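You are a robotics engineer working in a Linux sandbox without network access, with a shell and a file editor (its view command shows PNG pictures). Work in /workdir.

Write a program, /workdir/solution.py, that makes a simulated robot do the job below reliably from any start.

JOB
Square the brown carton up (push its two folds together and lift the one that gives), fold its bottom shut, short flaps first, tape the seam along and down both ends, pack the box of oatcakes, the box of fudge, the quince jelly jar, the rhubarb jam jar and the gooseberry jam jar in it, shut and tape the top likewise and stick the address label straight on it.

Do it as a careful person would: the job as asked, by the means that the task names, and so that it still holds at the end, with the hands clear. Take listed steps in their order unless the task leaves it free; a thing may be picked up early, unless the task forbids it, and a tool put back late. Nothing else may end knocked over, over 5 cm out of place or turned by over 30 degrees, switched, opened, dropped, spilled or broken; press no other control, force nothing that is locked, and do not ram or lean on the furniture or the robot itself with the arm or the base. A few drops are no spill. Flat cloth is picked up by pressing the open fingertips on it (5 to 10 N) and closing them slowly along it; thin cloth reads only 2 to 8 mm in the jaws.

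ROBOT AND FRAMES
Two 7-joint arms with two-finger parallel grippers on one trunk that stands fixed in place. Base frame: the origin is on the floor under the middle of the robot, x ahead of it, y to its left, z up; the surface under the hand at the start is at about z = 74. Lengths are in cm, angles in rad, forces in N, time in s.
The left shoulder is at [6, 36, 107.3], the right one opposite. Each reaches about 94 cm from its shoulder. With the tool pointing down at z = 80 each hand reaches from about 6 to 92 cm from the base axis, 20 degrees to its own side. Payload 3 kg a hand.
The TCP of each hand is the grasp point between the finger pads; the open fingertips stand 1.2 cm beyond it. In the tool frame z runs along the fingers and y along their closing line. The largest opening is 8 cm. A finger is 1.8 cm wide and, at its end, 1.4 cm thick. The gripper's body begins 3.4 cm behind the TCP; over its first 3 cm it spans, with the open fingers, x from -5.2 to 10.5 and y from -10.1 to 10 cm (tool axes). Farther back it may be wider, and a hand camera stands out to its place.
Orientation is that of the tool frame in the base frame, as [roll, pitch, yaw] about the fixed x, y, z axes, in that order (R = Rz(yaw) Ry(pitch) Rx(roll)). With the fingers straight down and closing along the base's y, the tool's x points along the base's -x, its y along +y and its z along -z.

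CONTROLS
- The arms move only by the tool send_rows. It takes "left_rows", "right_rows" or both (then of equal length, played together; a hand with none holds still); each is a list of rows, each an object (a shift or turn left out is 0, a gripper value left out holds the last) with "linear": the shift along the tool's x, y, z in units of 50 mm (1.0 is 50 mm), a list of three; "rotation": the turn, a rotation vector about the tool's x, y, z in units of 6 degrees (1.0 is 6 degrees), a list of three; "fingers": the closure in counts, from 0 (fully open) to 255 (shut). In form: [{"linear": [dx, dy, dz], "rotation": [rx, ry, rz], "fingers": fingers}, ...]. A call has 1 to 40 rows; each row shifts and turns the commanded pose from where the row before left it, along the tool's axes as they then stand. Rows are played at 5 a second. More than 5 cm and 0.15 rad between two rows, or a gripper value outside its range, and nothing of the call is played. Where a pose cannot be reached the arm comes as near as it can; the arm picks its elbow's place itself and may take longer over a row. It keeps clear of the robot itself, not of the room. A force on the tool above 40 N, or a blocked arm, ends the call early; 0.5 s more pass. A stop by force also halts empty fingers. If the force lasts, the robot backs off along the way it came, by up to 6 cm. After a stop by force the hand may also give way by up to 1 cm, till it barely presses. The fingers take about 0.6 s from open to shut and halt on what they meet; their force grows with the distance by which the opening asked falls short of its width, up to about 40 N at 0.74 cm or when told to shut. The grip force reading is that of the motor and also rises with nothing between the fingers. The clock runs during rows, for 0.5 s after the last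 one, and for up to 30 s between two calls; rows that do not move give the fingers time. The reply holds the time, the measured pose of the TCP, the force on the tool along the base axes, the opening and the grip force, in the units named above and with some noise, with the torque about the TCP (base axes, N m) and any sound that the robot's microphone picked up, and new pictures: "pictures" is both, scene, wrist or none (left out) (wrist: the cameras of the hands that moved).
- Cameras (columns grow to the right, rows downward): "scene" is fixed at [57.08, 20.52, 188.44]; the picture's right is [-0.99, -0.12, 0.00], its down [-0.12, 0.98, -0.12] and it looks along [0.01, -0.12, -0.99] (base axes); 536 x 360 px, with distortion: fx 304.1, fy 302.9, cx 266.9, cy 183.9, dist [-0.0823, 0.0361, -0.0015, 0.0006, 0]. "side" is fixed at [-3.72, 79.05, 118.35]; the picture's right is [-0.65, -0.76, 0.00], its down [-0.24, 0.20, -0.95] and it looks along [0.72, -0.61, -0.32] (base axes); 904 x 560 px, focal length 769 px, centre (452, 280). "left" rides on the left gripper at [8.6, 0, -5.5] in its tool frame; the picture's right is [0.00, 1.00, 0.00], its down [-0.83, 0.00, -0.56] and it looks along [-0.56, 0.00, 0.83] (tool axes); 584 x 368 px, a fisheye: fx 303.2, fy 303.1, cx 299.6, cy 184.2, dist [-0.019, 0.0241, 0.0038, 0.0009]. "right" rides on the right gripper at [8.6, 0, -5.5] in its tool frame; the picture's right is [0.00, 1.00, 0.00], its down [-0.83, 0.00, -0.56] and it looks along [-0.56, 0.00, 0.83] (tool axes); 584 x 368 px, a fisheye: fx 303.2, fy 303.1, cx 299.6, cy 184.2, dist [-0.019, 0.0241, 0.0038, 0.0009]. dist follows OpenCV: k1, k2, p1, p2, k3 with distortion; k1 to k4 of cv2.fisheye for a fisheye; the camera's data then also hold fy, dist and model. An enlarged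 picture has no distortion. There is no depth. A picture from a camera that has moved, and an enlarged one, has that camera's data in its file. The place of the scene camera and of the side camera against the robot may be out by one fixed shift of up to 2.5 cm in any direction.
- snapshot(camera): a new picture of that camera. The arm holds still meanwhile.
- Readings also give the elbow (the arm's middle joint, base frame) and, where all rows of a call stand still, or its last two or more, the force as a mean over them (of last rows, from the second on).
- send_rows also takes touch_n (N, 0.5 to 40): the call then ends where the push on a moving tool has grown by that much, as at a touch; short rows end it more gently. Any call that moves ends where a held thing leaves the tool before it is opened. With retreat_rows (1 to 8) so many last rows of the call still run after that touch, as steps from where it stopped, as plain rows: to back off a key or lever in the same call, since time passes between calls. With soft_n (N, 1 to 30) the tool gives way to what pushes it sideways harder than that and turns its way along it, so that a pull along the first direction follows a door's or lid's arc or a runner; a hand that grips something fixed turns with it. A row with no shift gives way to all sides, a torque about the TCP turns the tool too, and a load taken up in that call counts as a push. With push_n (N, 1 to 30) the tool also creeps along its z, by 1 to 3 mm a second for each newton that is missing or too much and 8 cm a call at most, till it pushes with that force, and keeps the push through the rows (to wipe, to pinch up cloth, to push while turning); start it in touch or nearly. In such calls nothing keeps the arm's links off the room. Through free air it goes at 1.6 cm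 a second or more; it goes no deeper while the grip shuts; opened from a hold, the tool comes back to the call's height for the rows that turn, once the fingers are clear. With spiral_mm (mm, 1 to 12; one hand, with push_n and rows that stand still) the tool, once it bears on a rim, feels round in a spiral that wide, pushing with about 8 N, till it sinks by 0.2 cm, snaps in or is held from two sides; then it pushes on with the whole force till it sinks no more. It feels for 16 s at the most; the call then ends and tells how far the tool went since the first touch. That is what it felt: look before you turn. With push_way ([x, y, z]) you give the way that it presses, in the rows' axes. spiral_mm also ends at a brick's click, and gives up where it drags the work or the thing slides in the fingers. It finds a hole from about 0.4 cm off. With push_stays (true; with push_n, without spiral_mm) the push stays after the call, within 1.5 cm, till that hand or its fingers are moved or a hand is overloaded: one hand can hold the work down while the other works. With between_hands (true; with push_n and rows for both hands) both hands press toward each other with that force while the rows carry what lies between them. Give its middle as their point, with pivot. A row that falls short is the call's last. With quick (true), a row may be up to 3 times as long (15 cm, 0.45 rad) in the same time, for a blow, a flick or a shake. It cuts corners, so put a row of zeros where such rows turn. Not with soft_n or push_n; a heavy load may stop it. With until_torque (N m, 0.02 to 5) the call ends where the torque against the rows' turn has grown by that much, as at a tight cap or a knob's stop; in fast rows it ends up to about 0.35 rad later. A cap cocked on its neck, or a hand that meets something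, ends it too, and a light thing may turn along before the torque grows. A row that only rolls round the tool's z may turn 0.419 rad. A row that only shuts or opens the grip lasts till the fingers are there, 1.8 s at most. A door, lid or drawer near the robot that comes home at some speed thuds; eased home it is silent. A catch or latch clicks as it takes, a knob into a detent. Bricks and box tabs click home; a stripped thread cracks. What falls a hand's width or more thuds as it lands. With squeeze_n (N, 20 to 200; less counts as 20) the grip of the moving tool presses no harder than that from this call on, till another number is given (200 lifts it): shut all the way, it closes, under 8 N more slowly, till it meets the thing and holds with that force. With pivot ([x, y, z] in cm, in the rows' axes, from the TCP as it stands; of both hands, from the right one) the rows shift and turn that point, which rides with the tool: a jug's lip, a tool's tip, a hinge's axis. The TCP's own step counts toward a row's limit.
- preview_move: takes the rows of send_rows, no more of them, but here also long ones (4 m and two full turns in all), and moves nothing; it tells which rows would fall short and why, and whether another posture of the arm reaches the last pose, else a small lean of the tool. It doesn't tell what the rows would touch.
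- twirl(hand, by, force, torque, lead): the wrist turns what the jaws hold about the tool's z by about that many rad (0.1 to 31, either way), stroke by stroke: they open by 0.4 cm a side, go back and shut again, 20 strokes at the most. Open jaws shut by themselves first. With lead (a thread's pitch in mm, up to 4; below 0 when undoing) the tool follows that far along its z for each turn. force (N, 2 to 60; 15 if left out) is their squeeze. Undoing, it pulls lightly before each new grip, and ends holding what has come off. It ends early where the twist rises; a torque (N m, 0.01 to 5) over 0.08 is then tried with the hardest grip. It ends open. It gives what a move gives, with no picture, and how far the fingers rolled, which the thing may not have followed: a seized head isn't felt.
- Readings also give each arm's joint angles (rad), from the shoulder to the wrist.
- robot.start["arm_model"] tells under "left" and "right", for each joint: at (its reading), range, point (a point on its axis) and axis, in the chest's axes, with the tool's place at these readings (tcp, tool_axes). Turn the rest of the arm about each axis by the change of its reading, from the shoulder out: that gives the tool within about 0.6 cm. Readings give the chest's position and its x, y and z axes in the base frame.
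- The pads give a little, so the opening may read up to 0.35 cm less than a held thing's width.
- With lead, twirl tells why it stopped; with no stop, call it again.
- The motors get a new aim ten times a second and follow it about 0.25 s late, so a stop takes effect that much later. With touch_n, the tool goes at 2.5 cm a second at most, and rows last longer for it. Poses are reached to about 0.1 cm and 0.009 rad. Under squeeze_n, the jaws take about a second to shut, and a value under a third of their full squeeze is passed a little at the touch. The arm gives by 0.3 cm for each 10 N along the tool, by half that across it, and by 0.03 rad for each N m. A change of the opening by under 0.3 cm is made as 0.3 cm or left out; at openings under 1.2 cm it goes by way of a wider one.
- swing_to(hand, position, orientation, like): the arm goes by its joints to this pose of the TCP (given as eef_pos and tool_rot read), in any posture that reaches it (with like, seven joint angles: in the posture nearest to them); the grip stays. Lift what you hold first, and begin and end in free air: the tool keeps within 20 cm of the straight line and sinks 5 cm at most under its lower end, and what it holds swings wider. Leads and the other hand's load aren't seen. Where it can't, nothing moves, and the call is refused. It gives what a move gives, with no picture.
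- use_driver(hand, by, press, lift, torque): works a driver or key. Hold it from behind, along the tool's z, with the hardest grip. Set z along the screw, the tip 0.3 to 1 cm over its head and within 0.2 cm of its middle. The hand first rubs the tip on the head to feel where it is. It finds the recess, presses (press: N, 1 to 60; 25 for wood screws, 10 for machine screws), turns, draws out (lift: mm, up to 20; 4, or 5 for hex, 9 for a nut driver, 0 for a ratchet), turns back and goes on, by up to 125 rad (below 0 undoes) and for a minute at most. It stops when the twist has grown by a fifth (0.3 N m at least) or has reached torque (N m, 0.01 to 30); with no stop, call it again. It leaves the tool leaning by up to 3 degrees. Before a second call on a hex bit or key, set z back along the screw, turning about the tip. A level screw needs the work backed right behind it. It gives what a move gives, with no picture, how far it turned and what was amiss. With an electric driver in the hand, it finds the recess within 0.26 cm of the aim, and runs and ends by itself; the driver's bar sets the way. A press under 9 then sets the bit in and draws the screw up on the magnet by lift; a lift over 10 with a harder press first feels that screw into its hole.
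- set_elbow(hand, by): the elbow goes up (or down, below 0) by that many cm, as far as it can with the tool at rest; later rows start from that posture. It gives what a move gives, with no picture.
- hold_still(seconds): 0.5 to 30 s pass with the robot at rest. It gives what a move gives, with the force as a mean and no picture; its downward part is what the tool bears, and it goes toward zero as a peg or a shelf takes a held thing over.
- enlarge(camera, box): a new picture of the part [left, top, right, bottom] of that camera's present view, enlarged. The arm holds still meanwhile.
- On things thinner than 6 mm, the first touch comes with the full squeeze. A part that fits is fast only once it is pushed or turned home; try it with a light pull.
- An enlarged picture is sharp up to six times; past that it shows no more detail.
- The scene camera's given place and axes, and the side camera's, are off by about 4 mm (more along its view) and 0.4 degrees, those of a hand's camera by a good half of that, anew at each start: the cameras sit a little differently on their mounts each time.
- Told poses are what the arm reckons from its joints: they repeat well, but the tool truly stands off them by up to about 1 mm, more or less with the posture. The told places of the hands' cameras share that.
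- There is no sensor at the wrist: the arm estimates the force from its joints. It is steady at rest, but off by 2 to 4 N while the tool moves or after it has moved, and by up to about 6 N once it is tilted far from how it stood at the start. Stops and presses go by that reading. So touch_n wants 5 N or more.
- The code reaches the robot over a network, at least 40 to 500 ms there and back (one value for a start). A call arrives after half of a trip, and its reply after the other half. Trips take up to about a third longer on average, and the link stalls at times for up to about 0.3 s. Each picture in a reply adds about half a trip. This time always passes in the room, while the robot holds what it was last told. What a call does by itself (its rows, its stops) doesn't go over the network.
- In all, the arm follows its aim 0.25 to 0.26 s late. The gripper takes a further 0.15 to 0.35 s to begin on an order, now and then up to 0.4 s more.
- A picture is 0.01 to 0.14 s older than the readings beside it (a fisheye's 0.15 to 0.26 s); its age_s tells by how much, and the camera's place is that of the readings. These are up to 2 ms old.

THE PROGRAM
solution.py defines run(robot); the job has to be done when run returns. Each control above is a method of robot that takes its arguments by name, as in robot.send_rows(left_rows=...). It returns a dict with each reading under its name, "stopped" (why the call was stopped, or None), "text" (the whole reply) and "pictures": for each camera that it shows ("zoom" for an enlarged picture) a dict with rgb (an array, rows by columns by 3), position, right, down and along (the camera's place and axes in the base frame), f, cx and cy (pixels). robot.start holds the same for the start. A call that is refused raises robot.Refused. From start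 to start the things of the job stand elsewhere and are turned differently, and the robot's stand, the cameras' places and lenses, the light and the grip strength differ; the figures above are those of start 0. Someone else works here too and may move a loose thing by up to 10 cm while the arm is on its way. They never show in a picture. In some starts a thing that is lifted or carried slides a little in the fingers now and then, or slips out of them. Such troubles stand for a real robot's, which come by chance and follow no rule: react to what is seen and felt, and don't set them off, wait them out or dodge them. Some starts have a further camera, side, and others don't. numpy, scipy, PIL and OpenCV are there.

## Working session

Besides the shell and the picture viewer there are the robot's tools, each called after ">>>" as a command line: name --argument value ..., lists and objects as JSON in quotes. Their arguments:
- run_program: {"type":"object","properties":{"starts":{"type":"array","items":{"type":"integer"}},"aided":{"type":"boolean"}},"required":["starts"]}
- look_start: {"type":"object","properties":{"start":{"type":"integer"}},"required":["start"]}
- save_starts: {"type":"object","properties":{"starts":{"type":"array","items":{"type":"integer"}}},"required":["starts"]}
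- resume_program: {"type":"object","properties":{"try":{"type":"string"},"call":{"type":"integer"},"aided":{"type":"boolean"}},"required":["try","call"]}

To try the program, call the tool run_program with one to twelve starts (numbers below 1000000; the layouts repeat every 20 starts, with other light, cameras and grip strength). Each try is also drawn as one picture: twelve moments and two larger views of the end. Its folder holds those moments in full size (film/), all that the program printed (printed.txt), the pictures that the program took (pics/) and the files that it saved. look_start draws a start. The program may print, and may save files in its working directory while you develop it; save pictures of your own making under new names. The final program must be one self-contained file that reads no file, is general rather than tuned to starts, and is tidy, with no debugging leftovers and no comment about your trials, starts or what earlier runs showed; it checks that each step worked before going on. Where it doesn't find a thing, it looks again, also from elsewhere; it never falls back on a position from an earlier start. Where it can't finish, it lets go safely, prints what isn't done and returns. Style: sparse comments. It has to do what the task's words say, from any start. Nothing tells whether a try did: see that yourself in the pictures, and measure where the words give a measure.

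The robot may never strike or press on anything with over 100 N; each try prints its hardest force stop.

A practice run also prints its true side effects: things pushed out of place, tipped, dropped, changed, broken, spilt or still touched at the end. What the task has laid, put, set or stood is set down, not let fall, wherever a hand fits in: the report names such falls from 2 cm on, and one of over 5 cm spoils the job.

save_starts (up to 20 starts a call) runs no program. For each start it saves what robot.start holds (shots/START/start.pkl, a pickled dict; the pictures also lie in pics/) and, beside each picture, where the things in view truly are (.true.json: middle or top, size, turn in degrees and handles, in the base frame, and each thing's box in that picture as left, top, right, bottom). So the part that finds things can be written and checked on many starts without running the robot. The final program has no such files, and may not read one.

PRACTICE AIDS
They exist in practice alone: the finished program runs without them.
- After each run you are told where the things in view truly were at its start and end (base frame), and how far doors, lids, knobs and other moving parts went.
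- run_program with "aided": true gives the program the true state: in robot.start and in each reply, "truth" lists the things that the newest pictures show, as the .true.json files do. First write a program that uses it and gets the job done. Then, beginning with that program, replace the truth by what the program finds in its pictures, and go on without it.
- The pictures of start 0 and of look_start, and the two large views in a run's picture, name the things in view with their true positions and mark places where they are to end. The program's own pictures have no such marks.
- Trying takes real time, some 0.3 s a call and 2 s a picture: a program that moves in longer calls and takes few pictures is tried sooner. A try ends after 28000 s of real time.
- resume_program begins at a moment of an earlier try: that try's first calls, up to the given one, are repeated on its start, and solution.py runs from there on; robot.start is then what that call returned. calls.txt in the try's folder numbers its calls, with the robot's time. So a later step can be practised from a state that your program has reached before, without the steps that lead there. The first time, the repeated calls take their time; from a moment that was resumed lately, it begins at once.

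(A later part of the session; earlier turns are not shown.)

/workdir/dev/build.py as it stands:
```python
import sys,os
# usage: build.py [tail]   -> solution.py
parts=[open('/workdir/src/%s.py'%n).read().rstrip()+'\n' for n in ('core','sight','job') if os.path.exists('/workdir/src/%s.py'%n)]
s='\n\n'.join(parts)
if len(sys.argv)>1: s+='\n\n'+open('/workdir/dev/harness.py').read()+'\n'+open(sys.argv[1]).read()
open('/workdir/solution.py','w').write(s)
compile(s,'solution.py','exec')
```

>>> run_program --starts '[120,127,128,129,130,131,132,134,135,138]'

```text
start 120: the program ran to its end; ended at 285 s after 148 calls; force stops 7, the hardest at 44 N; side effects: none; picture: runs/084_start120/film.png
truly, at the start (base frame, cm): brown carton middle [63.1, 11.4, 74.2], turned -83.0 degrees; box of oatcakes middle [69.7, 50.8, 77.4], turned -41.0 degrees; brown carton inside top [58.9, 10.9, 81.3], turned -83.0 degrees; box of fudge middle [69.3, 39.6, 77.1], turned -41.0 degrees; quince jelly jar middle [55.1, 37.6, 77.5], turned -41.0 degrees; rhubarb jam jar middle [62.6, 32.5, 77.5], turned -41.0 degrees; gooseberry jam jar middle [61.0, 44.4, 77.5], turned -41.0 degrees; address label middle [59.2, -40.1, 81.5], turned -104.0 degrees; brown carton back bottom flap middle [56.6, -3.5, 75.1], turned to 0.0 degrees (shut 90.0, open 0.0); brown carton right bottom flap middle [57.4, -6.5, 74.4], turned to -0.0 degrees (shut 90.0, open 0.0); brown carton front bottom flap middle [54.8, 10.3, 74.2], turned to 0.0 degrees (shut 90.0, open 0.0); preserves tray middle [64.7, 41.9, 74.5], turned -41.0 degrees; brown carton left bottom flap middle [54.8, 13.4, 74.8], turned to 0.0 degrees (shut 90.0, open 0.0); brown carton back wall middle [64.9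, -2.4, 75.1], turned to 178.0 degrees (shut 90.0, open 0.0); brown carton right wall middle [65.3, -5.5, 74.4], turned to 2.0 degrees (shut 90.0, open 0.0); brown carton left wall middle [62.7, 14.4, 74.8], turned to 2.0 degrees (shut 90.0, open 0.0)
truly, at the end (base frame, cm): box of oatcakes middle [69.7, 50.8, 77.4], turned -41.0 degrees; brown carton inside top [55.2, 9.6, 81.3], turned -120.0 degrees; box of fudge middle [69.3, 39.6, 77.1], turned -41.0 degrees; quince jelly jar middle [55.1, 37.6, 77.5], turned -41.0 degrees; rhubarb jam jar middle [62.6, 32.5, 77.5], turned -41.0 degrees; gooseberry jam jar middle [61.0, 44.4, 77.5], turned -41.0 degrees; address label middle [59.2, -40.1, 81.5], turned -104.0 degrees; brown carton right wall middle [50.5, -7.3, 74.4], turned to 2.0 degrees (shut 90.0, open 0.0); brown carton back wall middle [52.0, -4.7, 75.1], turned to 178.0 degrees (shut 90.0, open 0.0); brown carton left wall middle [60.3, 10.1, 74.8], turned to 2.0 degrees (shut 90.0, open 0.0); brown carton right bottom flap middle [43.5, -3.4, 74.4], turned to -0.0 degrees (shut 90.0, open 0.0); brown carton right top flap middle [57.4, -11.2, 74.4], turned to -0.0 degrees (shut 90.0, open 0.0); brown carton back bottom flap middle [44.7, -0.6, 75.0], turned to 0.5 degrees (shut 90.0, open 0.0); brown carton left bottom flap middle [53.4, 14.0, 74.8], turned to 0.3 degrees (shut 90.0, open 0.0); brown carton back top flap middle [59.2, -8.8, 75.0], turned to 0.5 degrees (shut 90.0, open 0.0); brown carton left top flap middle [67.3, 6.2, 74.8], turned to 0.1 degrees (shut 90.0, open 0.0)
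truly, parts that move: brown carton back bottom flap turns from 90 (shut) to 0 (open) degrees: 0 at the start, 0 to 0.5 on the way, 0.5 at the end; brown carton right bottom flap turns from 90 (shut) to 0 (open) degrees: -0 at the start, -0.1 to 0.2 on the way, -0 at the end; brown carton front bottom flap turns from 90 (shut) to 0 (open) degrees: 0 at the start, 0 to 0.2 on the way, 0.1 at the end; brown carton left bottom flap turns from 90 (shut) to 0 (open) degrees: 0 at the start, 0 to 0.4 on the way, 0.3 at the end; brown carton back wall turns from 90 (shut) to 0 (open) degrees: 178 at the start, 178 to 178 on the way, 178 at the end; brown carton right wall turns from 90 (shut) to 0 (open) degrees: 2 at the start, 2 to 2 on the way, 2 at the end; brown carton left wall turns from 90 (shut) to 0 (open) degrees: 2 at the start, 2 to 2 on the way, 2 at the end; brown carton left top flap turns from 90 (shut) to 0 (open) degrees: 0 at the start, -0.9 to 0.3 on the way, 0.1 at the end
Stopped: stopped in row 19 (right hand): the force on the tool passed its limit at 42 N (the readings are from after the stop); the commanded pose is now the measured one. Not done: squaring the carton up, standing it bottom up, shutting and taping the bottom, turning it over, packing, shutting and taping the top, sticking the label on.

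start 127: the program ran to its end; ended at 1000 s after 517 calls; force stops 0; side effects: none; picture: runs/084_start127/film.png
truly, at the start (base frame, cm): brown carton middle [58.8, 12.9, 74.2], turned -116.0 degrees; box of oatcakes middle [63.5, 36.1, 77.4], turned -156.0 degrees; brown carton inside top [55.1, 14.8, 81.3], turned -116.0 degrees; box of fudge middle [53.6, 41.4, 77.1], turned -156.0 degrees; quince jelly jar middle [58.0, 55.0, 77.5], turned -156.0 degrees; rhubarb jam jar middle [50.2, 50.5, 77.5], turned -156.0 degrees; gooseberry jam jar middle [61.6, 46.8, 77.5], turned -156.0 degrees; address label middle [58.3, -39.0, 81.5], turned -83.0 degrees; brown carton back wall middle [52.8, 0.3, 75.1], turned to 178.0 degrees (shut 90.0, open 0.0); brown carton right wall middle [51.5, -2.4, 74.4], turned to 2.0 degrees (shut 90.0, open 0.0); brown carton back bottom flap middle [45.2, 4.0, 75.1], turned to 0.0 degrees (shut 90.0, open 0.0); brown carton right bottom flap middle [44.3, 1.1, 74.4], turned to -0.0 degrees (shut 90.0, open 0.0); preserves tray middle [57.7, 44.5, 74.5], turned -156.0 degrees; brown carton right top flap middle [58.7, -5.9, 74.4], turned to -0.0 degrees (shut 90.0, open 0.0); brown carton back top flap middle [60.3, -3.3, 75.1], turned to 0.0 degrees (shut 90.0, open 0.0); brown carton front bottom flap middle [51.3, 16.6, 74.2], turned to 0.0 degrees (shut 90.0, open 0.0)
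truly, at the end (base frame, cm): brown carton middle [52.8, 13.6, 79.0], turned 2.0 degrees; box of oatcakes middle [49.3, 1.5, 77.7], turned -176.0 degrees; brown carton inside top [53.0, 6.4, 74.8], turned 2.0 degrees; box of fudge middle [58.9, 2.1, 77.5], turned -81.0 degrees; quince jelly jar middle [59.1, 8.3, 77.8], turned -156.0 degrees; rhubarb jam jar middle [53.4, 8.1, 77.4], turned -156.0 degrees; gooseberry jam jar middle [47.5, 8.0, 77.8], turned 165.0 degrees; address label middle [53.4, 3.5, 84.0], turned -88.0 degrees; brown carton back top flap middle [53.8, 2.8, 83.8], turned to 90.3 degrees (shut 90.0, open 0.0); brown carton front top flap middle [52.9, 10.0, 83.8], turned to 90.3 degrees (shut 90.0, open 0.0); brown carton right top flap middle [60.0, 6.5, 83.4], turned to 89.9 degrees (shut 90.0, open 0.0); brown carton left top flap middle [46.7, 6.3, 83.4], turned to 89.9 degrees (shut 90.0, open 0.0); brown carton back wall middle [53.9, -0.8, 79.0], turned to 92.8 degrees (shut 90.0, open 0.0); brown carton left wall middle [43.2, 6.1, 79.0], turned to 87.2 degrees (shut 90.0, open 0.0); brown carton right wall middle [63.5, 6.7, 79.0], turned to 87.2 degrees (shut 90.0, open 0.0); brown carton back bottom flap middle [53.8, 2.8, 74.2], turned to 90.0 degrees (shut 90.0, open 0.0)
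truly, parts that move: brown carton back wall turns from 90 (shut) to 0 (open) degrees: 178 at the start, 45.2 to 178 on the way, 92.8 at the end; brown carton right wall turns from 90 (shut) to 0 (open) degrees: 2 at the start, 2 to 134.8 on the way, 87.2 at the end; brown carton back bottom flap turns from 90 (shut) to 0 (open) degrees: 0 at the start, -1.9 to 90.3 on the way, 90 at the end; brown carton right bottom flap turns from 90 (shut) to 0 (open) degrees: -0 at the start, -0 to 103.5 on the way, 89.7 at the end; brown carton right top flap turns from 90 (shut) to 0 (open) degrees: -0 at the start, -0 to 102.8 on the way, 89.9 at the end; brown carton back top flap turns from 90 (shut) to 0 (open) degrees: 0 at the start, -136.3 to 90.3 on the way, 90.3 at the end; brown carton front bottom flap turns from 90 (shut) to 0 (open) degrees: 0 at the start, -1.4 to 90.3 on the way, 90 at the end; brown carton left bottom flap turns from 90 (shut) to 0 (open) degrees: 0 at the start, 0 to 101.9 on the way, 89.7 at the end

start 128: the program ran to its end; ended at 823 s after 460 calls; force stops 1, the hardest at 45 N; side effects: none; picture: runs/084_start128/film.png
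truly, at the start (base frame, cm): brown carton middle [61.8, -1.6, 74.2], turned -110.0 degrees; box of oatcakes middle [52.8, 26.4, 77.4], turned 84.0 degrees; brown carton inside top [57.8, -0.2, 81.3], turned -110.0 degrees; box of fudge middle [62.3, 32.4, 77.1], turned 84.0 degrees; quince jelly jar middle [72.0, 21.8, 77.5], turned 84.0 degrees; rhubarb jam jar middle [71.9, 30.9, 77.5], turned 84.0 degrees; gooseberry jam jar middle [63.0, 22.8, 77.5], turned 84.0 degrees; address label middle [64.4, -55.3, 81.5], turned -82.0 degrees; brown carton back wall middle [57.1, -14.8, 75.1], turned to 178.0 degrees (shut 90.0, open 0.0); brown carton back top flap middle [65.0, -17.6, 75.1], turned to 0.0 degrees (shut 90.0, open 0.0); brown carton back bottom flap middle [49.2, -12.0, 75.1], turned to 0.0 degrees (shut 90.0, open 0.0); brown carton right bottom flap middle [48.5, -14.9, 74.4], turned to -0.0 degrees (shut 90.0, open 0.0); red tape gun middle [67.5, -39.3, 76.9], turned 0.0 degrees; preserves tray middle [63.0, 27.3, 74.5], turned 84.0 degrees; brown carton front top flap middle [69.7, -4.5, 74.2], turned to 0.0 degrees (shut 90.0, open 0.0); brown carton left wall middle [62.8, 1.2, 74.8], turned to 2.0 degrees (shut 90.0, open 0.0)
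truly, at the end (base frame, cm): brown carton middle [59.9, 2.8, 79.0], turned -6.0 degrees; box of oatcakes middle [54.5, -8.7, 77.7], turned -6.0 degrees; brown carton inside top [59.1, -4.4, 74.8], turned -6.0 degrees; box of fudge middle [64.2, -9.5, 77.5], turned 92.0 degrees; quince jelly jar middle [65.0, -3.5, 77.8], turned 85.0 degrees; rhubarb jam jar middle [59.6, -2.6, 77.4], turned 86.0 degrees; gooseberry jam jar middle [53.8, -2.0, 77.8], turned 37.0 degrees; address label middle [59.0, -7.2, 84.0], turned -96.0 degrees; brown carton front top flap middle [59.5, -0.8, 83.8], turned to 90.3 degrees (shut 90.0, open 0.0); brown carton back top flap middle [59.3, -8.0, 83.8], turned to 90.3 degrees (shut 90.0, open 0.0); brown carton left top flap middle [52.8, -3.5, 83.4], turned to 89.9 degrees (shut 90.0, open 0.0); brown carton right top flap middle [65.9, -5.3, 83.4], turned to 89.9 degrees (shut 90.0, open 0.0); brown carton back wall middle [58.9, -11.6, 79.0], turned to 92.5 degrees (shut 90.0, open 0.0); brown carton right wall middle [69.5, -5.5, 79.0], turned to 87.5 degrees (shut 90.0, open 0.0); brown carton left wall middle [49.2, -3.3, 79.0], turned to 87.5 degrees (shut 90.0, open 0.0); brown carton front bottom flap middle [59.5, -0.8, 74.2], turned to 90.0 degrees (shut 90.0, open 0.0)
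truly, parts that move: brown carton back wall turns from 90 (shut) to 0 (open) degrees: 178 at the start, 46.5 to 178 on the way, 92.5 at the end; brown carton back top flap turns from 90 (shut) to 0 (open) degrees: 0 at the start, -135.7 to 90.3 on the way, 90.3 at the end; brown carton back bottom flap turns from 90 (shut) to 0 (open) degrees: 0 at the start, -1.9 to 90.3 on the way, 90 at the end; brown carton right bottom flap turns from 90 (shut) to 0 (open) degrees: -0 at the start, -0 to 103.2 on the way, 89.7 at the end; brown carton front top flap turns from 90 (shut) to 0 (open) degrees: 0 at the start, -134 to 90.3 on the way, 90.3 at the end; brown carton left wall turns from 90 (shut) to 0 (open) degrees: 2 at the start, 2 to 133.5 on the way, 87.5 at the end; brown carton front bottom flap turns from 90 (shut) to 0 (open) degrees: 0 at the start, -1.5 to 90.3 on the way, 90 at the end; brown carton left bottom flap turns from 90 (shut) to 0 (open) degrees: 0 at the start, 0 to 102 on the way, 89.7 at the end

start 129: the program ran to its end; ended at 930 s after 523 calls; force stops 0; side effects: none; picture: runs/084_start129/film.png
truly, at the start (base frame, cm): brown carton middle [47.7, 1.3, 74.2], turned -87.0 degrees; box of oatcakes middle [47.5, 26.8, 77.4], turned 95.0 degrees; brown carton inside top [43.5, 1.1, 81.3], turned -87.0 degrees; box of fudge middle [55.7, 34.6, 77.1], turned 95.0 degrees; quince jelly jar middle [67.2, 26.1, 77.5], turned 95.0 degrees; rhubarb jam jar middle [65.4, 34.9, 77.5], turned 95.0 degrees; gooseberry jam jar middle [58.2, 25.3, 77.5], turned 95.0 degrees; address label middle [52.8, -50.6, 81.5], turned -92.0 degrees; preserves tray middle [57.3, 29.7, 74.5], turned 95.0 degrees; brown carton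 back top flap middle [56.8, -12.1, 75.1], turned to 0.0 degrees (shut 90.0, open 0.0); brown carton right top flap middle [56.6, -15.2, 74.4], turned to -0.0 degrees (shut 90.0, open 0.0); carton leaflet middle [81.1, -6.3, 87.3], turned -85.0 degrees; red tape gun middle [52.6, -35.9, 76.9], turned -1.0 degrees; brown carton back wall middle [48.5, -12.6, 75.1], turned to 178.0 degrees (shut 90.0, open 0.0); brown carton right wall middle [48.6, -15.6, 74.4], turned to 2.0 degrees (shut 90.0, open 0.0); brown carton right bottom flap middle [40.6, -16.1, 74.4], turned to -0.0 degrees (shut 90.0, open 0.0)
truly, at the end (base frame, cm): brown carton middle [54.2, 6.0, 79.0], turned -4.0 degrees; box of oatcakes middle [49.3, -5.6, 77.7], turned -6.0 degrees; brown carton inside top [53.7, -1.2, 74.8], turned -4.0 degrees; box of fudge middle [58.7, -6.2, 77.5], turned 92.0 degrees; quince jelly jar middle [59.8, 0.0, 77.8], turned 96.0 degrees; rhubarb jam jar middle [53.8, 0.5, 77.4], turned 97.0 degrees; gooseberry jam jar middle [48.4, 0.9, 77.8], turned 51.0 degrees; address label middle [53.8, -4.2, 84.0], turned -95.0 degrees; brown carton front top flap middle [53.9, 2.4, 83.8], turned to 90.3 degrees (shut 90.0, open 0.0); brown carton back top flap middle [54.0, -4.8, 83.8], turned to 90.3 degrees (shut 90.0, open 0.0); brown carton left top flap middle [47.3, -0.6, 83.4], turned to 89.9 degrees (shut 90.0, open 0.0); brown carton right top flap middle [60.5, -1.8, 83.4], turned to 89.9 degrees (shut 90.0, open 0.0); brown carton back wall middle [53.7, -8.4, 79.0], turned to 92.4 degrees (shut 90.0, open 0.0); brown carton right wall middle [64.1, -1.9, 79.0], turned to 87.6 degrees (shut 90.0, open 0.0); brown carton left wall middle [43.8, -0.5, 79.0],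 turned to 87.6 degrees (shut 90.0, open 0.0); brown carton front bottom flap middle [53.9, 2.4, 74.2], turned to 90.0 degrees (shut 90.0, open 0.0)
truly, parts that move: brown carton back top flap turns from 90 (shut) to 0 (open) degrees: 0 at the start, -134.8 to 90.4 on the way, 90.3 at the end; brown carton right top flap turns from 90 (shut) to 0 (open) degrees: -0 at the start, -0 to 103.3 on the way, 89.9 at the end; brown carton back wall turns from 90 (shut) to 0 (open) degrees: 178 at the start, 45 to 178 on the way, 92.4 at the end; brown carton right wall turns from 90 (shut) to 0 (open) degrees: 2 at the start, 2 to 135 on the way, 87.6 at the end; brown carton right bottom flap turns from 90 (shut) to 0 (open) degrees: -0 at the start, -0 to 104.4 on the way, 89.7 at the end; brown carton back bottom flap turns from 90 (shut) to 0 (open) degrees: 0 at the start, -1.7 to 90.3 on the way, 90 at the end; brown carton left top flap turns from 90 (shut) to 0 (open) degrees: 0 at the start, 0 to 103.3 on the way, 89.9 at the end; brown carton left wall turns from 90 (shut) to 0 (open) degrees: 2 at the start, 2 to 135 on the way, 87.6 at the end

start 130: the program ran to its end; ended at 971 s after 538 calls; force stops 5, the hardest at 47 N; side effects: none; picture: runs/084_start130/film.png
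truly, at the start (base frame, cm): brown carton middle [50.5, -1.3, 74.2], turned -94.0 degrees; box of oatcakes middle [65.4, 41.2, 77.4], turned -73.0 degrees; brown carton inside top [46.3, -1.0, 81.3], turned -94.0 degrees; box of fudge middle [59.1, 31.9, 77.1], turned -73.0 degrees; quince jelly jar middle [46.0, 37.8, 77.5], turned -73.0 degrees; rhubarb jam jar middle [49.7, 29.5, 77.5], turned -73.0 degrees; gooseberry jam jar middle [54.6, 40.5, 77.5], turned -73.0 degrees; address label middle [55.2, -48.4, 81.5], turned -92.0 degrees; brown carton back wall middle [49.5, -15.2, 75.1], turned to 178.0 degrees (shut 90.0, open 0.0); brown carton back top flap middle [57.8, -15.8, 75.1], turned to 0.0 degrees (shut 90.0, open 0.0); brown carton back bottom flap middle [41.1, -14.6, 75.1], turned to 0.0 degrees (shut 90.0, open 0.0); brown carton right bottom flap middle [41.3, -17.7, 74.4], turned to -0.0 degrees (shut 90.0, open 0.0); brown carton left wall middle [50.7, 1.7, 74.8], turned to 2.0 degrees (shut 90.0, open 0.0); brown carton front top flap middle [58.8, -1.9, 74.2], turned to 0.0 degrees (shut 90.0, open 0.0); brown carton front bottom flap middle [42.1, -0.7, 74.2], turned to 0.0 degrees (shut 90.0, open 0.0); preserves tray middle [56.4, 36.4, 74.5], turned -73.0 degrees
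truly, at the end (base frame, cm): brown carton middle [55.8, 10.2, 79.0], turned -1.0 degrees; box of oatcakes middle [51.6, -2.0, 77.7], turned 180.0 degrees; brown carton inside top [55.7, 3.0, 74.8], turned -1.0 degrees; box of fudge middle [61.3, -1.6, 77.5], turned -83.0 degrees; quince jelly jar middle [61.6, 4.7, 77.8], turned -75.0 degrees; rhubarb jam jar middle [55.9, 4.8, 77.4], turned -77.0 degrees; gooseberry jam jar middle [50.4, 5.0, 77.8], turned -117.0 degrees; address label middle [55.8, -0.1, 84.0], turned -91.0 degrees; brown carton front top flap middle [55.8, 6.6, 83.8], turned to 90.3 degrees (shut 90.0, open 0.0); brown carton back top flap middle [56.2, -0.6, 83.8], turned to 90.3 degrees (shut 90.0, open 0.0); brown carton left top flap middle [49.4, 3.2, 83.4], turned to 89.9 degrees (shut 90.0, open 0.0); brown carton right top flap middle [62.6, 2.8, 83.4], turned to 89.9 degrees (shut 90.0, open 0.0); brown carton back wall middle [56.2, -4.2, 79.0], turned to 92.3 degrees (shut 90.0, open 0.0); brown carton left wall middle [45.8, 3.1, 79.0], turned to 87.7 degrees (shut 90.0, open 0.0); brown carton right wall middle [66.2, 2.9, 79.0], turned to 87.7 degrees (shut 90.0, open 0.0); brown carton front bottom flap middle [55.8, 6.6, 74.2], turned to 90.0 degrees (shut 90.0, open 0.0)
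truly, parts that move: brown carton back wall turns from 90 (shut) to 0 (open) degrees: 178 at the start, 45 to 178 on the way, 92.3 at the end; brown carton back top flap turns from 90 (shut) to 0 (open) degrees: 0 at the start, -136.1 to 90.3 on the way, 90.3 at the end; brown carton back bottom flap turns from 90 (shut) to 0 (open) degrees: 0 at the start, -2.5 to 90.3 on the way, 90 at the end; brown carton right bottom flap turns from 90 (shut) to 0 (open) degrees: -0 at the start, -0.1 to 104.4 on the way, 89.7 at the end; brown carton left wall turns from 90 (shut) to 0 (open) degrees: 2 at the start, 2 to 87.7 on the way, 87.7 at the end; brown carton front top flap turns from 90 (shut) to 0 (open) degrees: 0 at the start, -135.7 to 90.3 on the way, 90.3 at the end; brown carton front bottom flap turns from 90 (shut) to 0 (open) degrees: 0 at the start, -1.5 to 90.3 on the way, 90 at the end; brown carton left bottom flap turns from 90 (shut) to 0 (open) degrees: 0 at the start, 0 to 102.8 on the way, 89.7 at the end

start 131: the program ran to its end; ended at 853 s after 468 calls; force stops 1, the hardest at 46 N; side effects: none; picture: runs/084_start131/film.png
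truly, at the start (base frame, cm): brown carton middle [52.3, 15.9, 74.2], turned -98.0 degrees; box of oatcakes middle [47.3, 53.1, 77.4], turned 13.0 degrees; brown carton inside top [48.2, 16.5, 81.3], turned -98.0 degrees; box of fudge middle [56.1, 46.1, 77.1], turned 13.0 degrees; quince jelly jar middle [49.4, 33.5, 77.5], turned 13.0 degrees; rhubarb jam jar middle [57.9, 36.6, 77.5], turned 13.0 degrees; gooseberry jam jar middle [47.3, 42.3, 77.5], turned 13.0 degrees; address label middle [53.1, -35.6, 81.5], turned -75.0 degrees; brown carton back wall middle [50.3, 2.1, 75.1], turned to 178.0 degrees (shut 90.0, open 0.0); brown carton back bottom flap middle [42.0, 3.3, 75.1], turned to 0.0 degrees (shut 90.0, open 0.0); brown carton back top flap middle [58.6, 0.9, 75.1], turned to 0.0 degrees (shut 90.0, open 0.0); preserves tray middle [51.5, 43.8, 74.5], turned 13.0 degrees; red tape gun middle [53.2, -19.6, 76.9], turned 0.0 degrees; brown carton front bottom flap middle [44.0, 17.1, 74.2], turned to 0.0 degrees (shut 90.0, open 0.0); brown carton left wall middle [52.8, 18.9, 74.8], turned to 2.0 degrees (shut 90.0, open 0.0); brown carton front top flap middle [60.6, 14.7, 74.2], turned to 0.0 degrees (shut 90.0, open 0.0)
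truly, at the end (base frame, cm): brown carton middle [48.9, 15.9, 79.0], turned -5.0 degrees; box of oatcakes middle [43.6, 4.5, 77.7], turned -10.0 degrees; brown carton inside top [48.3, 8.8, 74.8], turned -5.0 degrees; box of fudge middle [53.2, 3.8, 77.5], turned 93.0 degrees; quince jelly jar middle [54.1, 10.0, 77.8], turned 14.0 degrees; rhubarb jam jar middle [48.6, 10.4, 77.4], turned 14.0 degrees; gooseberry jam jar middle [43.3, 11.1, 77.8], turned -32.0 degrees; address label middle [48.2, 5.6, 84.0], turned -96.0 degrees; brown carton front top flap middle [48.6, 12.4, 83.8], turned to 90.3 degrees (shut 90.0, open 0.0); brown carton back top flap middle [48.5, 5.1, 83.8], turned to 90.3 degrees (shut 90.0, open 0.0); brown carton left top flap middle [42.0, 9.4, 83.4], turned to 90.0 degrees (shut 90.0, open 0.0); brown carton right top flap middle [55.1, 8.0, 83.4], turned to 90.0 degrees (shut 90.0, open 0.0); brown carton back wall middle [48.2, 1.6, 79.0], turned to 92.3 degrees (shut 90.0, open 0.0); brown carton right wall middle [58.7, 7.8, 79.0], turned to 87.7 degrees (shut 90.0, open 0.0); brown carton left wall middle [38.4, 9.6, 79.0], turned to 87.7 degrees (shut 90.0, open 0.0); brown carton front bottom flap middle [48.6, 12.4, 74.2], turned to 90.0 degrees (shut 90.0, open 0.0)
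truly, parts that move: brown carton back wall turns from 90 (shut) to 0 (open) degrees: 178 at the start, 45 to 178 on the way, 92.3 at the end; brown carton back bottom flap turns from 90 (shut) to 0 (open) degrees: 0 at the start, -1.7 to 90.3 on the way, 90 at the end; brown carton back top flap turns from 90 (shut) to 0 (open) degrees: 0 at the start, -135.3 to 90.3 on the way, 90.3 at the end; brown carton front bottom flap turns from 90 (shut) to 0 (open) degrees: 0 at the start, -0.9 to 90.3 on the way, 90 at the end; brown carton left wall turns from 90 (shut) to 0 (open) degrees: 2 at the start, 2 to 135 on the way, 87.7 at the end; brown carton front top flap turns from 90 (shut) to 0 (open) degrees: 0 at the start, -137.4 to 90.3 on the way, 90.3 at the end; brown carton left bottom flap turns from 90 (shut) to 0 (open) degrees: 0 at the start, 0 to 103.2 on the way, 89.7 at the end; brown carton left top flap turns from 90 (shut) to 0 (open) degrees: 0 at the start, 0 to 102.2 on the way, 90 at the end

start 132: the program ran to its end; ended at 225 s after 127 calls; force stops 7, the hardest at 73 N; side effects: none; picture: runs/084_start132/film.png
truly, at the start (base frame, cm): brown carton middle [46.3, 13.9, 74.2], turned -74.0 degrees; box of oatcakes middle [61.1, 41.3, 77.4], turned -119.0 degrees; brown carton inside top [42.2, 12.7, 81.3], turned -74.0 degrees; box of fudge middle [50.0, 39.6, 77.1], turned -119.0 degrees; quince jelly jar middle [45.3, 53.1, 77.5], turned -119.0 degrees; rhubarb jam jar middle [41.8, 44.8, 77.5], turned -119.0 degrees; gooseberry jam jar middle [53.2, 48.7, 77.5], turned -119.0 degrees; address label middle [51.2, -42.0, 81.5], turned -73.0 degrees; brown carton back wall middle [50.2, 0.5, 75.1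], turned to 178.0 degrees (shut 90.0, open 0.0); brown carton back bottom flap middle [42.1, -1.9, 75.1], turned to 0.0 degrees (shut 90.0, open 0.0); brown carton right wall middle [51.0, -2.4, 74.4], turned to 2.0 degrees (shut 90.0, open 0.0); brown carton back top flap middle [58.2, 2.8, 75.1], turned to 0.0 degrees (shut 90.0, open 0.0); brown carton right bottom flap middle [43.3, -4.6, 74.4], turned to -0.0 degrees (shut 90.0, open 0.0); brown carton right top flap middle [58.7, -0.2, 74.4], turned to -0.0 degrees (shut 90.0, open 0.0); brown carton left wall middle [45.4, 16.8, 74.8], turned to 2.0 degrees (shut 90.0, open 0.0); brown carton front bottom flap middle [38.2, 11.6, 74.2], turned to 0.0 degrees (shut 90.0, open 0.0)
truly, at the end (base frame, cm): box of oatcakes middle [61.3, 41.6, 77.4], turned -119.0 degrees; brown carton inside top [42.3, 24.5, 81.3], turned -109.0 degrees; box of fudge middle [51.9, 42.2, 77.1], turned -113.0 degrees; quince jelly jar middle [45.5, 53.4, 77.5], turned -119.0 degrees; rhubarb jam jar middle [42.0, 45.1, 77.5], turned -119.0 degrees; gooseberry jam jar middle [53.4, 49.6, 77.5], turned -117.0 degrees; address label middle [51.2, -42.0, 81.5], turned -73.0 degrees; brown carton back wall middle [43.2, 14.1, 84.8], turned to 133.2 degrees (shut 90.0, open 0.0); brown carton back top flap middle [51.1, 11.4, 84.8], turned to 0.1 degrees (shut 90.0, open 0.0); brown carton back bottom flap middle [35.2, 16.7, 84.7], turned to 0.5 degrees (shut 90.0, open 0.0); brown carton left wall middle [48.0, 28.2, 79.6], turned to 46.8 degrees (shut 90.0, open 0.0); brown carton right wall middle [41.5, 9.0, 79.3], turned to 46.8 degrees (shut 90.0, open 0.0); brown carton left bottom flap middle [40.4, 30.7, 79.6], turned to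 0.4 degrees (shut 90.0, open 0.0); brown carton right top flap middle [49.1, 6.4, 79.3], turned to -0.1 degrees (shut 90.0, open 0.0); brown carton right bottom flap middle [33.9, 11.6, 79.3], turned to -0.0 degrees (shut 90.0, open 0.0); brown carton left top flap middle [55.5, 25.6, 79.5], turned to 1.5 degrees (shut 90.0, open 0.0)
truly, parts that move: brown carton back wall turns from 90 (shut) to 0 (open) degrees: 178 at the start, 73.6 to 178 on the way, 133.2 at the end; brown carton back bottom flap turns from 90 (shut) to 0 (open) degrees: 0 at the start, 0 to 0.5 on the way, 0.5 at the end; brown carton right wall turns from 90 (shut) to 0 (open) degrees: 2 at the start, 2 to 106.4 on the way, 46.8 at the end; brown carton back top flap turns from 90 (shut) to 0 (open) degrees: 0 at the start, 0 to 0.1 on the way, 0.1 at the end; brown carton right bottom flap turns from 90 (shut) to 0 (open) degrees: -0 at the start, -0.1 to -0 on the way, -0 at the end; brown carton right top flap turns from 90 (shut) to 0 (open) degrees: -0 at the start, -0.1 to -0 on the way, -0.1 at the end; brown carton left wall turns from 90 (shut) to 0 (open) degrees: 2 at the start, 2 to 106.4 on the way, 46.8 at the end; brown carton front bottom flap turns from 90 (shut) to 0 (open) degrees: 0 at the start, 0 to 0.1 on the way, 0.1 at the end
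Stopped: stopped in row 5 (left hand): the force on the tool passed its limit at 73 N (the readings are from after the stop); the commanded pose is now the measured one. Not done: squaring the carton up, standing it bottom up, shutting and taping the bottom, turning it over, packing, shutting and taping the top, sticking the label on.

start 134: the program ran to its end; ended at 823 s after 430 calls; force stops 0; side effects: none; picture: runs/084_start134/film.png
truly, at the start (base frame, cm): brown carton middle [45.4, 5.7, 74.2], turned -90.0 degrees; box of oatcakes middle [45.3, 44.0, 77.4], turned -11.0 degrees; brown carton inside top [41.2, 5.7, 81.3], turned -90.0 degrees; box of fudge middle [50.5, 34.0, 77.1], turned -11.0 degrees; quince jelly jar middle [39.2, 25.3, 77.5], turned -11.0 degrees; rhubarb jam jar middle [48.2, 24.6, 77.5], turned -11.0 degrees; gooseberry jam jar middle [40.9, 34.2, 77.5], turned -11.0 degrees; address label middle [48.9, -44.3, 81.5], turned -90.0 degrees; brown carton back wall middle [45.5, -8.3, 75.1], turned to 178.0 degrees (shut 90.0, open 0.0); brown carton back top flap middle [53.8, -8.3, 75.1], turned to 0.0 degrees (shut 90.0, open 0.0); preserves tray middle [45.4, 33.8, 74.5], turned -11.0 degrees; brown carton back bottom flap middle [37.1, -8.3, 75.1], turned to 0.0 degrees (shut 90.0, open 0.0); brown carton front top flap middle [53.8, 5.7, 74.2], turned to 0.0 degrees (shut 90.0, open 0.0); brown carton left wall middle [45.5, 8.7, 74.8], turned to 2.0 degrees (shut 90.0, open 0.0); brown carton left top flap middle [53.4, 8.7, 74.8], turned to 0.0 degrees (shut 90.0, open 0.0); brown carton front bottom flap middle [37.1, 5.7, 74.2], turned to 0.0 degrees (shut 90.0, open 0.0)
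truly, at the end (base frame, cm): brown carton middle [49.2, 13.9, 79.0], turned -4.0 degrees; box of oatcakes middle [44.1, 2.3, 77.7], turned 174.0 degrees; brown carton inside top [48.7, 6.7, 74.8], turned -4.0 degrees; box of fudge middle [53.8, 1.7, 77.5], turned -88.0 degrees; quince jelly jar middle [54.9, 8.4, 77.8], turned -11.0 degrees; rhubarb jam jar middle [49.0, 8.5, 77.4], turned -11.0 degrees; gooseberry jam jar middle [43.1, 9.1, 77.8], turned -55.0 degrees; address label middle [48.8, 3.8, 84.0], turned -94.0 degrees; brown carton front top flap middle [48.9, 10.3, 83.8], turned to 90.3 degrees (shut 90.0, open 0.0); brown carton back top flap middle [48.9, 3.1, 83.8], turned to 90.3 degrees (shut 90.0, open 0.0); brown carton left top flap middle [42.3, 7.3, 83.4], turned to 90.0 degrees (shut 90.0, open 0.0); brown carton right top flap middle [55.5, 6.2, 83.4], turned to 90.0 degrees (shut 90.0, open 0.0); brown carton back wall middle [48.6, -0.5, 79.0], turned to 91.9 degrees (shut 90.0, open 0.0); brown carton right wall middle [59.0, 6.0, 79.0], turned to 88.1 degrees (shut 90.0, open 0.0); brown carton left wall middle [38.7, 7.4, 79.0], turned to 88.1 degrees (shut 90.0, open 0.0); brown carton front bottom flap middle [48.9, 10.3, 74.2], turned to 90.0 degrees (shut 90.0, open 0.0)
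truly, parts that move: brown carton back wall turns from 90 (shut) to 0 (open) degrees: 178 at the start, 45 to 178 on the way, 91.9 at the end; brown carton back top flap turns from 90 (shut) to 0 (open) degrees: 0 at the start, -135 to 90.3 on the way, 90.3 at the end; brown carton back bottom flap turns from 90 (shut) to 0 (open) degrees: 0 at the start, -1.9 to 90.3 on the way, 90 at the end; brown carton front top flap turns from 90 (shut) to 0 (open) degrees: 0 at the start, -137.7 to 90.3 on the way, 90.3 at the end; brown carton left wall turns from 90 (shut) to 0 (open) degrees: 2 at the start, 2 to 135 on the way, 88.1 at the end; brown carton left top flap turns from 90 (shut) to 0 (open) degrees: 0 at the start, 0 to 103.8 on the way, 90 at the end; brown carton front bottom flap turns from 90 (shut) to 0 (open) degrees: 0 at the start, -1.5 to 90.3 on the way, 90 at the end; brown carton left bottom flap turns from 90 (shut) to 0 (open) degrees: 0 at the start, 0 to 103.3 on the way, 89.7 at the end

start 135: the program ran to its end; ended at 935 s after 432 calls; force stops 0; side effects: none; picture: runs/084_start135/film.png
truly, at the start (base frame, cm): brown carton middle [47.3, 6.9, 74.2], turned -103.0 degrees; box of oatcakes middle [63.6, 35.4, 77.4], turned -122.0 degrees; brown carton inside top [43.2, 7.8, 81.3], turned -103.0 degrees; box of fudge middle [52.5, 34.1, 77.1], turned -122.0 degrees; quince jelly jar middle [48.4, 47.8, 77.5], turned -122.0 degrees; rhubarb jam jar middle [44.5, 39.6, 77.5], turned -122.0 degrees; gooseberry jam jar middle [56.0, 43.0, 77.5], turned -122.0 degrees; address label middle [53.6, -46.0, 81.5], turned -87.0 degrees; brown carton back wall middle [44.1, -6.7, 75.1], turned to 178.0 degrees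 (shut 90.0, open 0.0); brown carton back top flap middle [52.2, -8.7, 75.1], turned to 0.0 degrees (shut 90.0, open 0.0); brown carton back bottom flap middle [35.9, -4.8, 75.1], turned to 0.0 degrees (shut 90.0, open 0.0); brown carton right bottom flap middle [35.6, -7.8, 74.4], turned to -0.0 degrees (shut 90.0, open 0.0); preserves tray middle [54.1, 38.9, 74.5], turned -122.0 degrees; brown carton front top flap middle [55.5, 4.9, 74.2], turned to 0.0 degrees (shut 90.0, open 0.0); brown carton left wall middle [48.0, 9.8, 74.8], turned to 2.0 degrees (shut 90.0, open 0.0); brown carton left top flap middle [55.8, 8.0, 74.8], turned to 0.0 degrees (shut 90.0, open 0.0)
truly, at the end (base frame, cm): brown carton middle [51.6, 13.1, 79.0], turned -7.0 degrees; box of oatcakes middle [45.8, 1.9, 77.7], turned 169.0 degrees; brown carton inside top [50.7, 6.0, 74.8], turned -7.0 degrees; box of fudge middle [55.6, 0.9, 77.5], turned -89.0 degrees; quince jelly jar middle [56.8, 6.9, 77.8], turned -122.0 degrees; rhubarb jam jar middle [51.4, 7.6, 77.4], turned -121.0 degrees; gooseberry jam jar middle [45.7, 8.4, 77.8], turned -169.0 degrees; address label middle [50.4, 3.2, 84.0], turned -97.0 degrees; brown carton back top flap middle [50.8, 2.4, 83.8], turned to 90.3 degrees (shut 90.0, open 0.0); brown carton front top flap middle [51.2, 9.6, 83.8], turned to 90.3 degrees (shut 90.0, open 0.0); brown carton right top flap middle [57.5, 5.0, 83.4], turned to 89.9 degrees (shut 90.0, open 0.0); brown carton left top flap middle [44.4, 7.0, 83.4], turned to 89.9 degrees (shut 90.0, open 0.0); brown carton back wall middle [50.3, -1.2, 79.0], turned to 92.3 degrees (shut 90.0, open 0.0); brown carton right wall middle [61.1, 4.7, 79.0], turned to 87.7 degrees (shut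 90.0, open 0.0); brown carton left wall middle [40.9, 7.3, 79.0], turned to 87.7 degrees (shut 90.0, open 0.0); brown carton back bottom flap middle [50.8, 2.4, 74.2], turned to 90.0 degrees (shut 90.0, open 0.0)
truly, parts that move: brown carton back wall turns from 90 (shut) to 0 (open) degrees: 178 at the start, 45 to 178 on the way, 92.3 at the end; brown carton back top flap turns from 90 (shut) to 0 (open) degrees: 0 at the start, -136.1 to 90.4 on the way, 90.3 at the end; brown carton back bottom flap turns from 90 (shut) to 0 (open) degrees: 0 at the start, -1.7 to 90.3 on the way, 90 at the end; brown carton right bottom flap turns from 90 (shut) to 0 (open) degrees: -0 at the start, -0 to 104.7 on the way, 89.7 at the end; brown carton front top flap turns from 90 (shut) to 0 (open) degrees: 0 at the start, -135.5 to 90.3 on the way, 90.3 at the end; brown carton left wall turns from 90 (shut) to 0 (open) degrees: 2 at the start, 2 to 135 on the way, 87.7 at the end; brown carton left top flap turns from 90 (shut) to 0 (open) degrees: 0 at the start, 0 to 103.6 on the way, 89.9 at the end; brown carton left bottom flap turns from 90 (shut) to 0 (open) degrees: 0 at the start, 0 to 103.4 on the way, 89.7 at the end

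start 138: the program ran to its end; ended at 851 s after 466 calls; force stops 0; side effects: none; picture: runs/084_start138/film.png
truly, at the start (base frame, cm): brown carton middle [64.6, -1.6, 74.2], turned -81.0 degrees; box of oatcakes middle [70.1, 37.8, 77.4], turned -35.0 degrees; brown carton inside top [60.4, -2.3, 81.3], turned -81.0 degrees; box of fudge middle [70.9, 26.6, 77.1], turned -35.0 degrees; quince jelly jar middle [57.0, 23.2, 77.5], turned -35.0 degrees; rhubarb jam jar middle [64.9, 18.9, 77.5], turned -35.0 degrees; gooseberry jam jar middle [62.1, 30.6, 77.5], turned -35.0 degrees; address label middle [63.0, -56.2, 81.5], turned -74.0 degrees; brown carton back bottom flap middle [58.6, -16.8, 75.1], turned to 0.0 degrees (shut 90.0, open 0.0); brown carton right bottom flap middle [59.5, -19.7, 74.4], turned to -0.0 degrees (shut 90.0, open 0.0); brown carton front bottom flap middle [56.3, -3.0, 74.2], turned to 0.0 degrees (shut 90.0, open 0.0); brown carton left bottom flap middle [56.2, 0.0, 74.8], turned to 0.0 degrees (shut 90.0, open 0.0); brown carton back wall middle [66.9, -15.4, 75.1], turned to 178.0 degrees (shut 90.0, open 0.0); brown carton right wall middle [67.4, -18.4, 74.4], turned to 2.0 degrees (shut 90.0, open 0.0); brown carton left wall middle [64.1, 1.3, 74.8], turned to 2.0 degrees (shut 90.0, open 0.0); brown carton back top flap middle [75.1, -14.1, 75.1], turned to 0.0 degrees (shut 90.0, open 0.0)
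truly, at the end (base frame, cm): brown carton middle [60.3, -0.3, 79.0], turned -4.0 degrees; box of oatcakes middle [55.3, -11.9, 77.7], turned 173.0 degrees; brown carton inside top [59.9, -7.5, 74.8], turned -4.0 degrees; box of fudge middle [65.4, -12.2, 77.5], turned -83.0 degrees; quince jelly jar middle [66.2, -6.0, 77.8], turned -30.0 degrees; rhubarb jam jar middle [60.4, -5.8, 77.4], turned -33.0 degrees; gooseberry jam jar middle [54.5, -5.4, 77.8], turned -78.0 degrees; address label middle [59.7, -10.5, 84.0], turned -93.0 degrees; brown carton back top flap middle [60.2, -11.1, 83.8], turned to 90.3 degrees (shut 90.0, open 0.0); brown carton front top flap middle [60.1, -3.9, 83.8], turned to 90.3 degrees (shut 90.0, open 0.0); brown carton right top flap middle [66.7, -8.0, 83.4], turned to 90.0 degrees (shut 90.0, open 0.0); brown carton left top flap middle [53.5, -7.0, 83.4], turned to 89.9 degrees (shut 90.0, open 0.0); brown carton back wall middle [59.9, -14.7, 79.0], turned to 92.3 degrees (shut 90.0, open 0.0); brown carton right wall middle [70.3, -8.1, 79.0], turned to 87.7 degrees (shut 90.0, open 0.0); brown carton left wall middle [50.0, -6.9, 79.0], turned to 87.7 degrees (shut 90.0, open 0.0); brown carton back bottom flap middle [60.2, -11.1, 74.2], turned to 90.0 degrees (shut 90.0, open 0.0)
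truly, parts that move: brown carton back bottom flap turns from 90 (shut) to 0 (open) degrees: 0 at the start, -1.9 to 90.3 on the way, 90 at the end; brown carton right bottom flap turns from 90 (shut) to 0 (open) degrees: -0 at the start, -0.1 to 102.5 on the way, 89.7 at the end; brown carton front bottom flap turns from 90 (shut) to 0 (open) degrees: 0 at the start, -1.5 to 90.3 on the way, 90 at the end; brown carton left bottom flap turns from 90 (shut) to 0 (open) degrees: 0 at the start, 0 to 101.1 on the way, 89.7 at the end; brown carton back wall turns from 90 (shut) to 0 (open) degrees: 178 at the start, 45.2 to 178 on the way, 92.3 at the end; brown carton right wall turns from 90 (shut) to 0 (open) degrees: 2 at the start, 2 to 134.8 on the way, 87.7 at the end; brown carton left wall turns from 90 (shut) to 0 (open) degrees: 2 at the start, 2 to 134.8 on the way, 87.7 at the end; brown carton back top flap turns from 90 (shut) to 0 (open) degrees: 0 at the start, -135 to 90.3 on the way, 90.3 at the end
```

```bash
cd /workdir; for s in 120 128 130 131 132; do echo == $s; grep -n -i "force\|stop" runs/084_start$s/calls.txt | cut -c1-150 | head -8; done; sed -n 15,40p runs/084_start120/calls.txt | cut -c1-120
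```

```text
== 120
== 128
== 130
== 131
== 132
15 28.2 s swing_to
16 28.5 s snapshot
17 29.9 s send_rows
18 33.7 s swing_to
19 36.9 s swing_to
20 37.2 s snapshot
21 37.5 s snapshot
22 42.4 s send_rows
23 43.8 s send_rows
24 48.3 s send_rows
25 50.1 s send_rows
26 52.0 s send_rows
27 54.4 s swing_to
28 55.7 s swing_to
29 55.9 s snapshot
30 56.4 s snapshot
31 61.0 s send_rows
32 62.4 s send_rows
33 64.6 s send_rows
34 66.3 s send_rows
35 68.3 s send_rows
36 69.9 s swing_to
37 71.1 s swing_to
38 71.4 s snapshot
39 71.8 s snapshot
40 76.4 s send_rows
```

View /workdir/runs/084_start132/film.png

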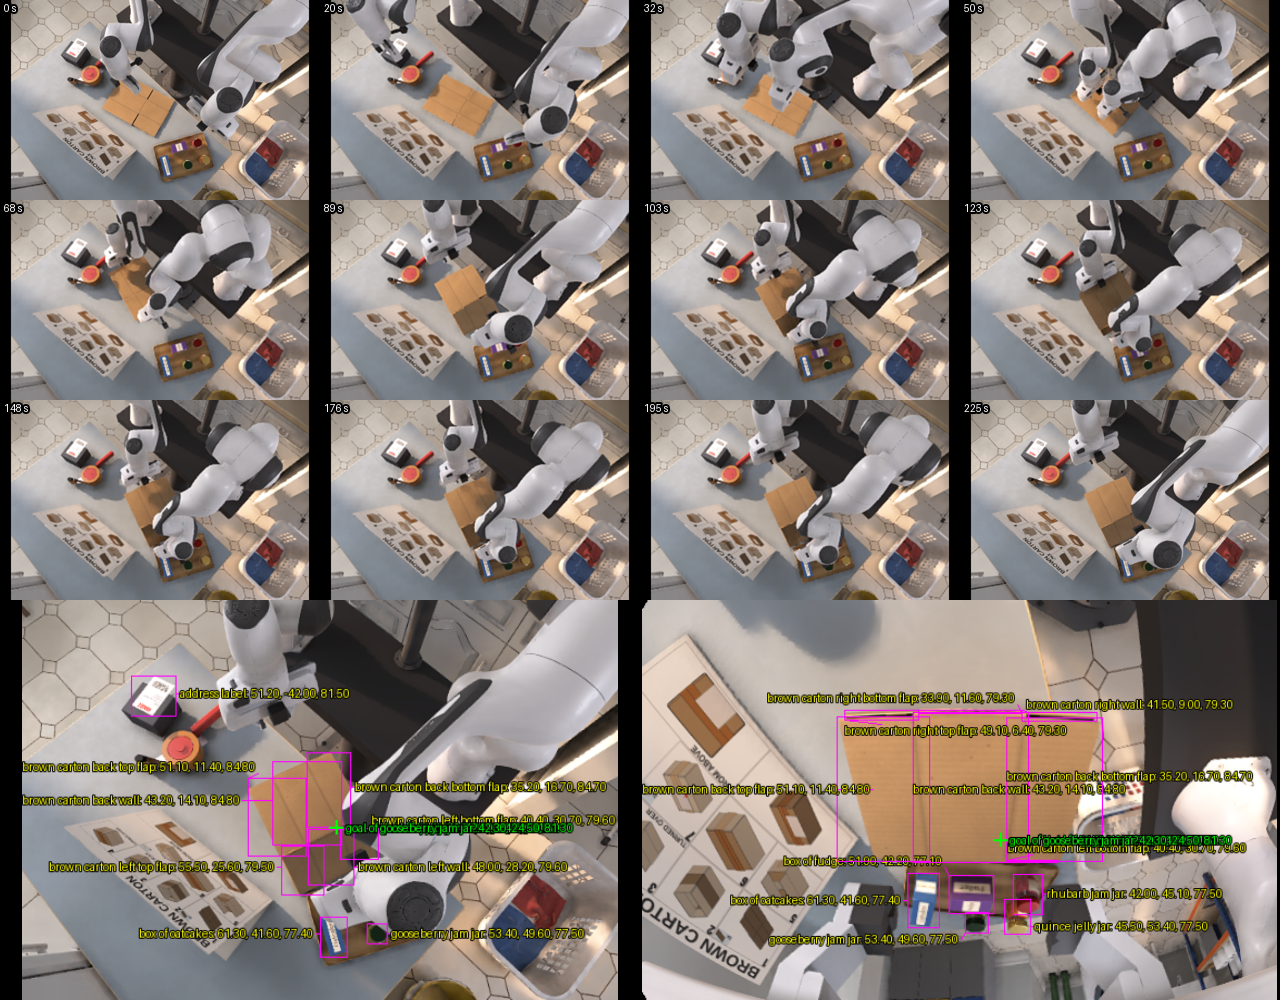

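```bash
cd /workdir; echo "def trial(robot): whole(robot,0,3)" > /tmp/t.py; python3 dev/build.py /tmp/t.py; sed -n '/^def whole/,/^STRIPES/p' dev/harness.py | head -14
```

```text
def whole(robot,first=0,last=99,resume=None):
    job=JOB[0]=Job(robot)
    if resume: load_state(job,*resume)
    for k,(name,step) in list(enumerate(job.steps()))[first:last]:
        save_state(job,str(k)); log('=== STEP',k,name,'call',CALLS[0],'t=%.0f'%job.arms.state['time_s'])
        STEP[0]=k; job.persist(step)
        if k<2: log('edge',job.edge,'gun',job.gun,'label',job.label,'items',[i.pose for i in job.items],'mount',job.mount)
        if k==3: log('spot',job.spot)
    save_state(job,'end'); log('=== END call',CALLS[0],'t=%.0f'%job.arms.state['time_s'])
    return job
def gun_in_hand(job,robot,tag=''):
    _truth(robot.snapshot(camera='right')); t=NOW.get('red tape gun')
    if not t: return log('GUN unseen')
    p,R=job.arms.pose('right'); c=R.T@(vec(*t['centre'])-p); h=R.T@(vec(*t['handles'][0])-p)
```

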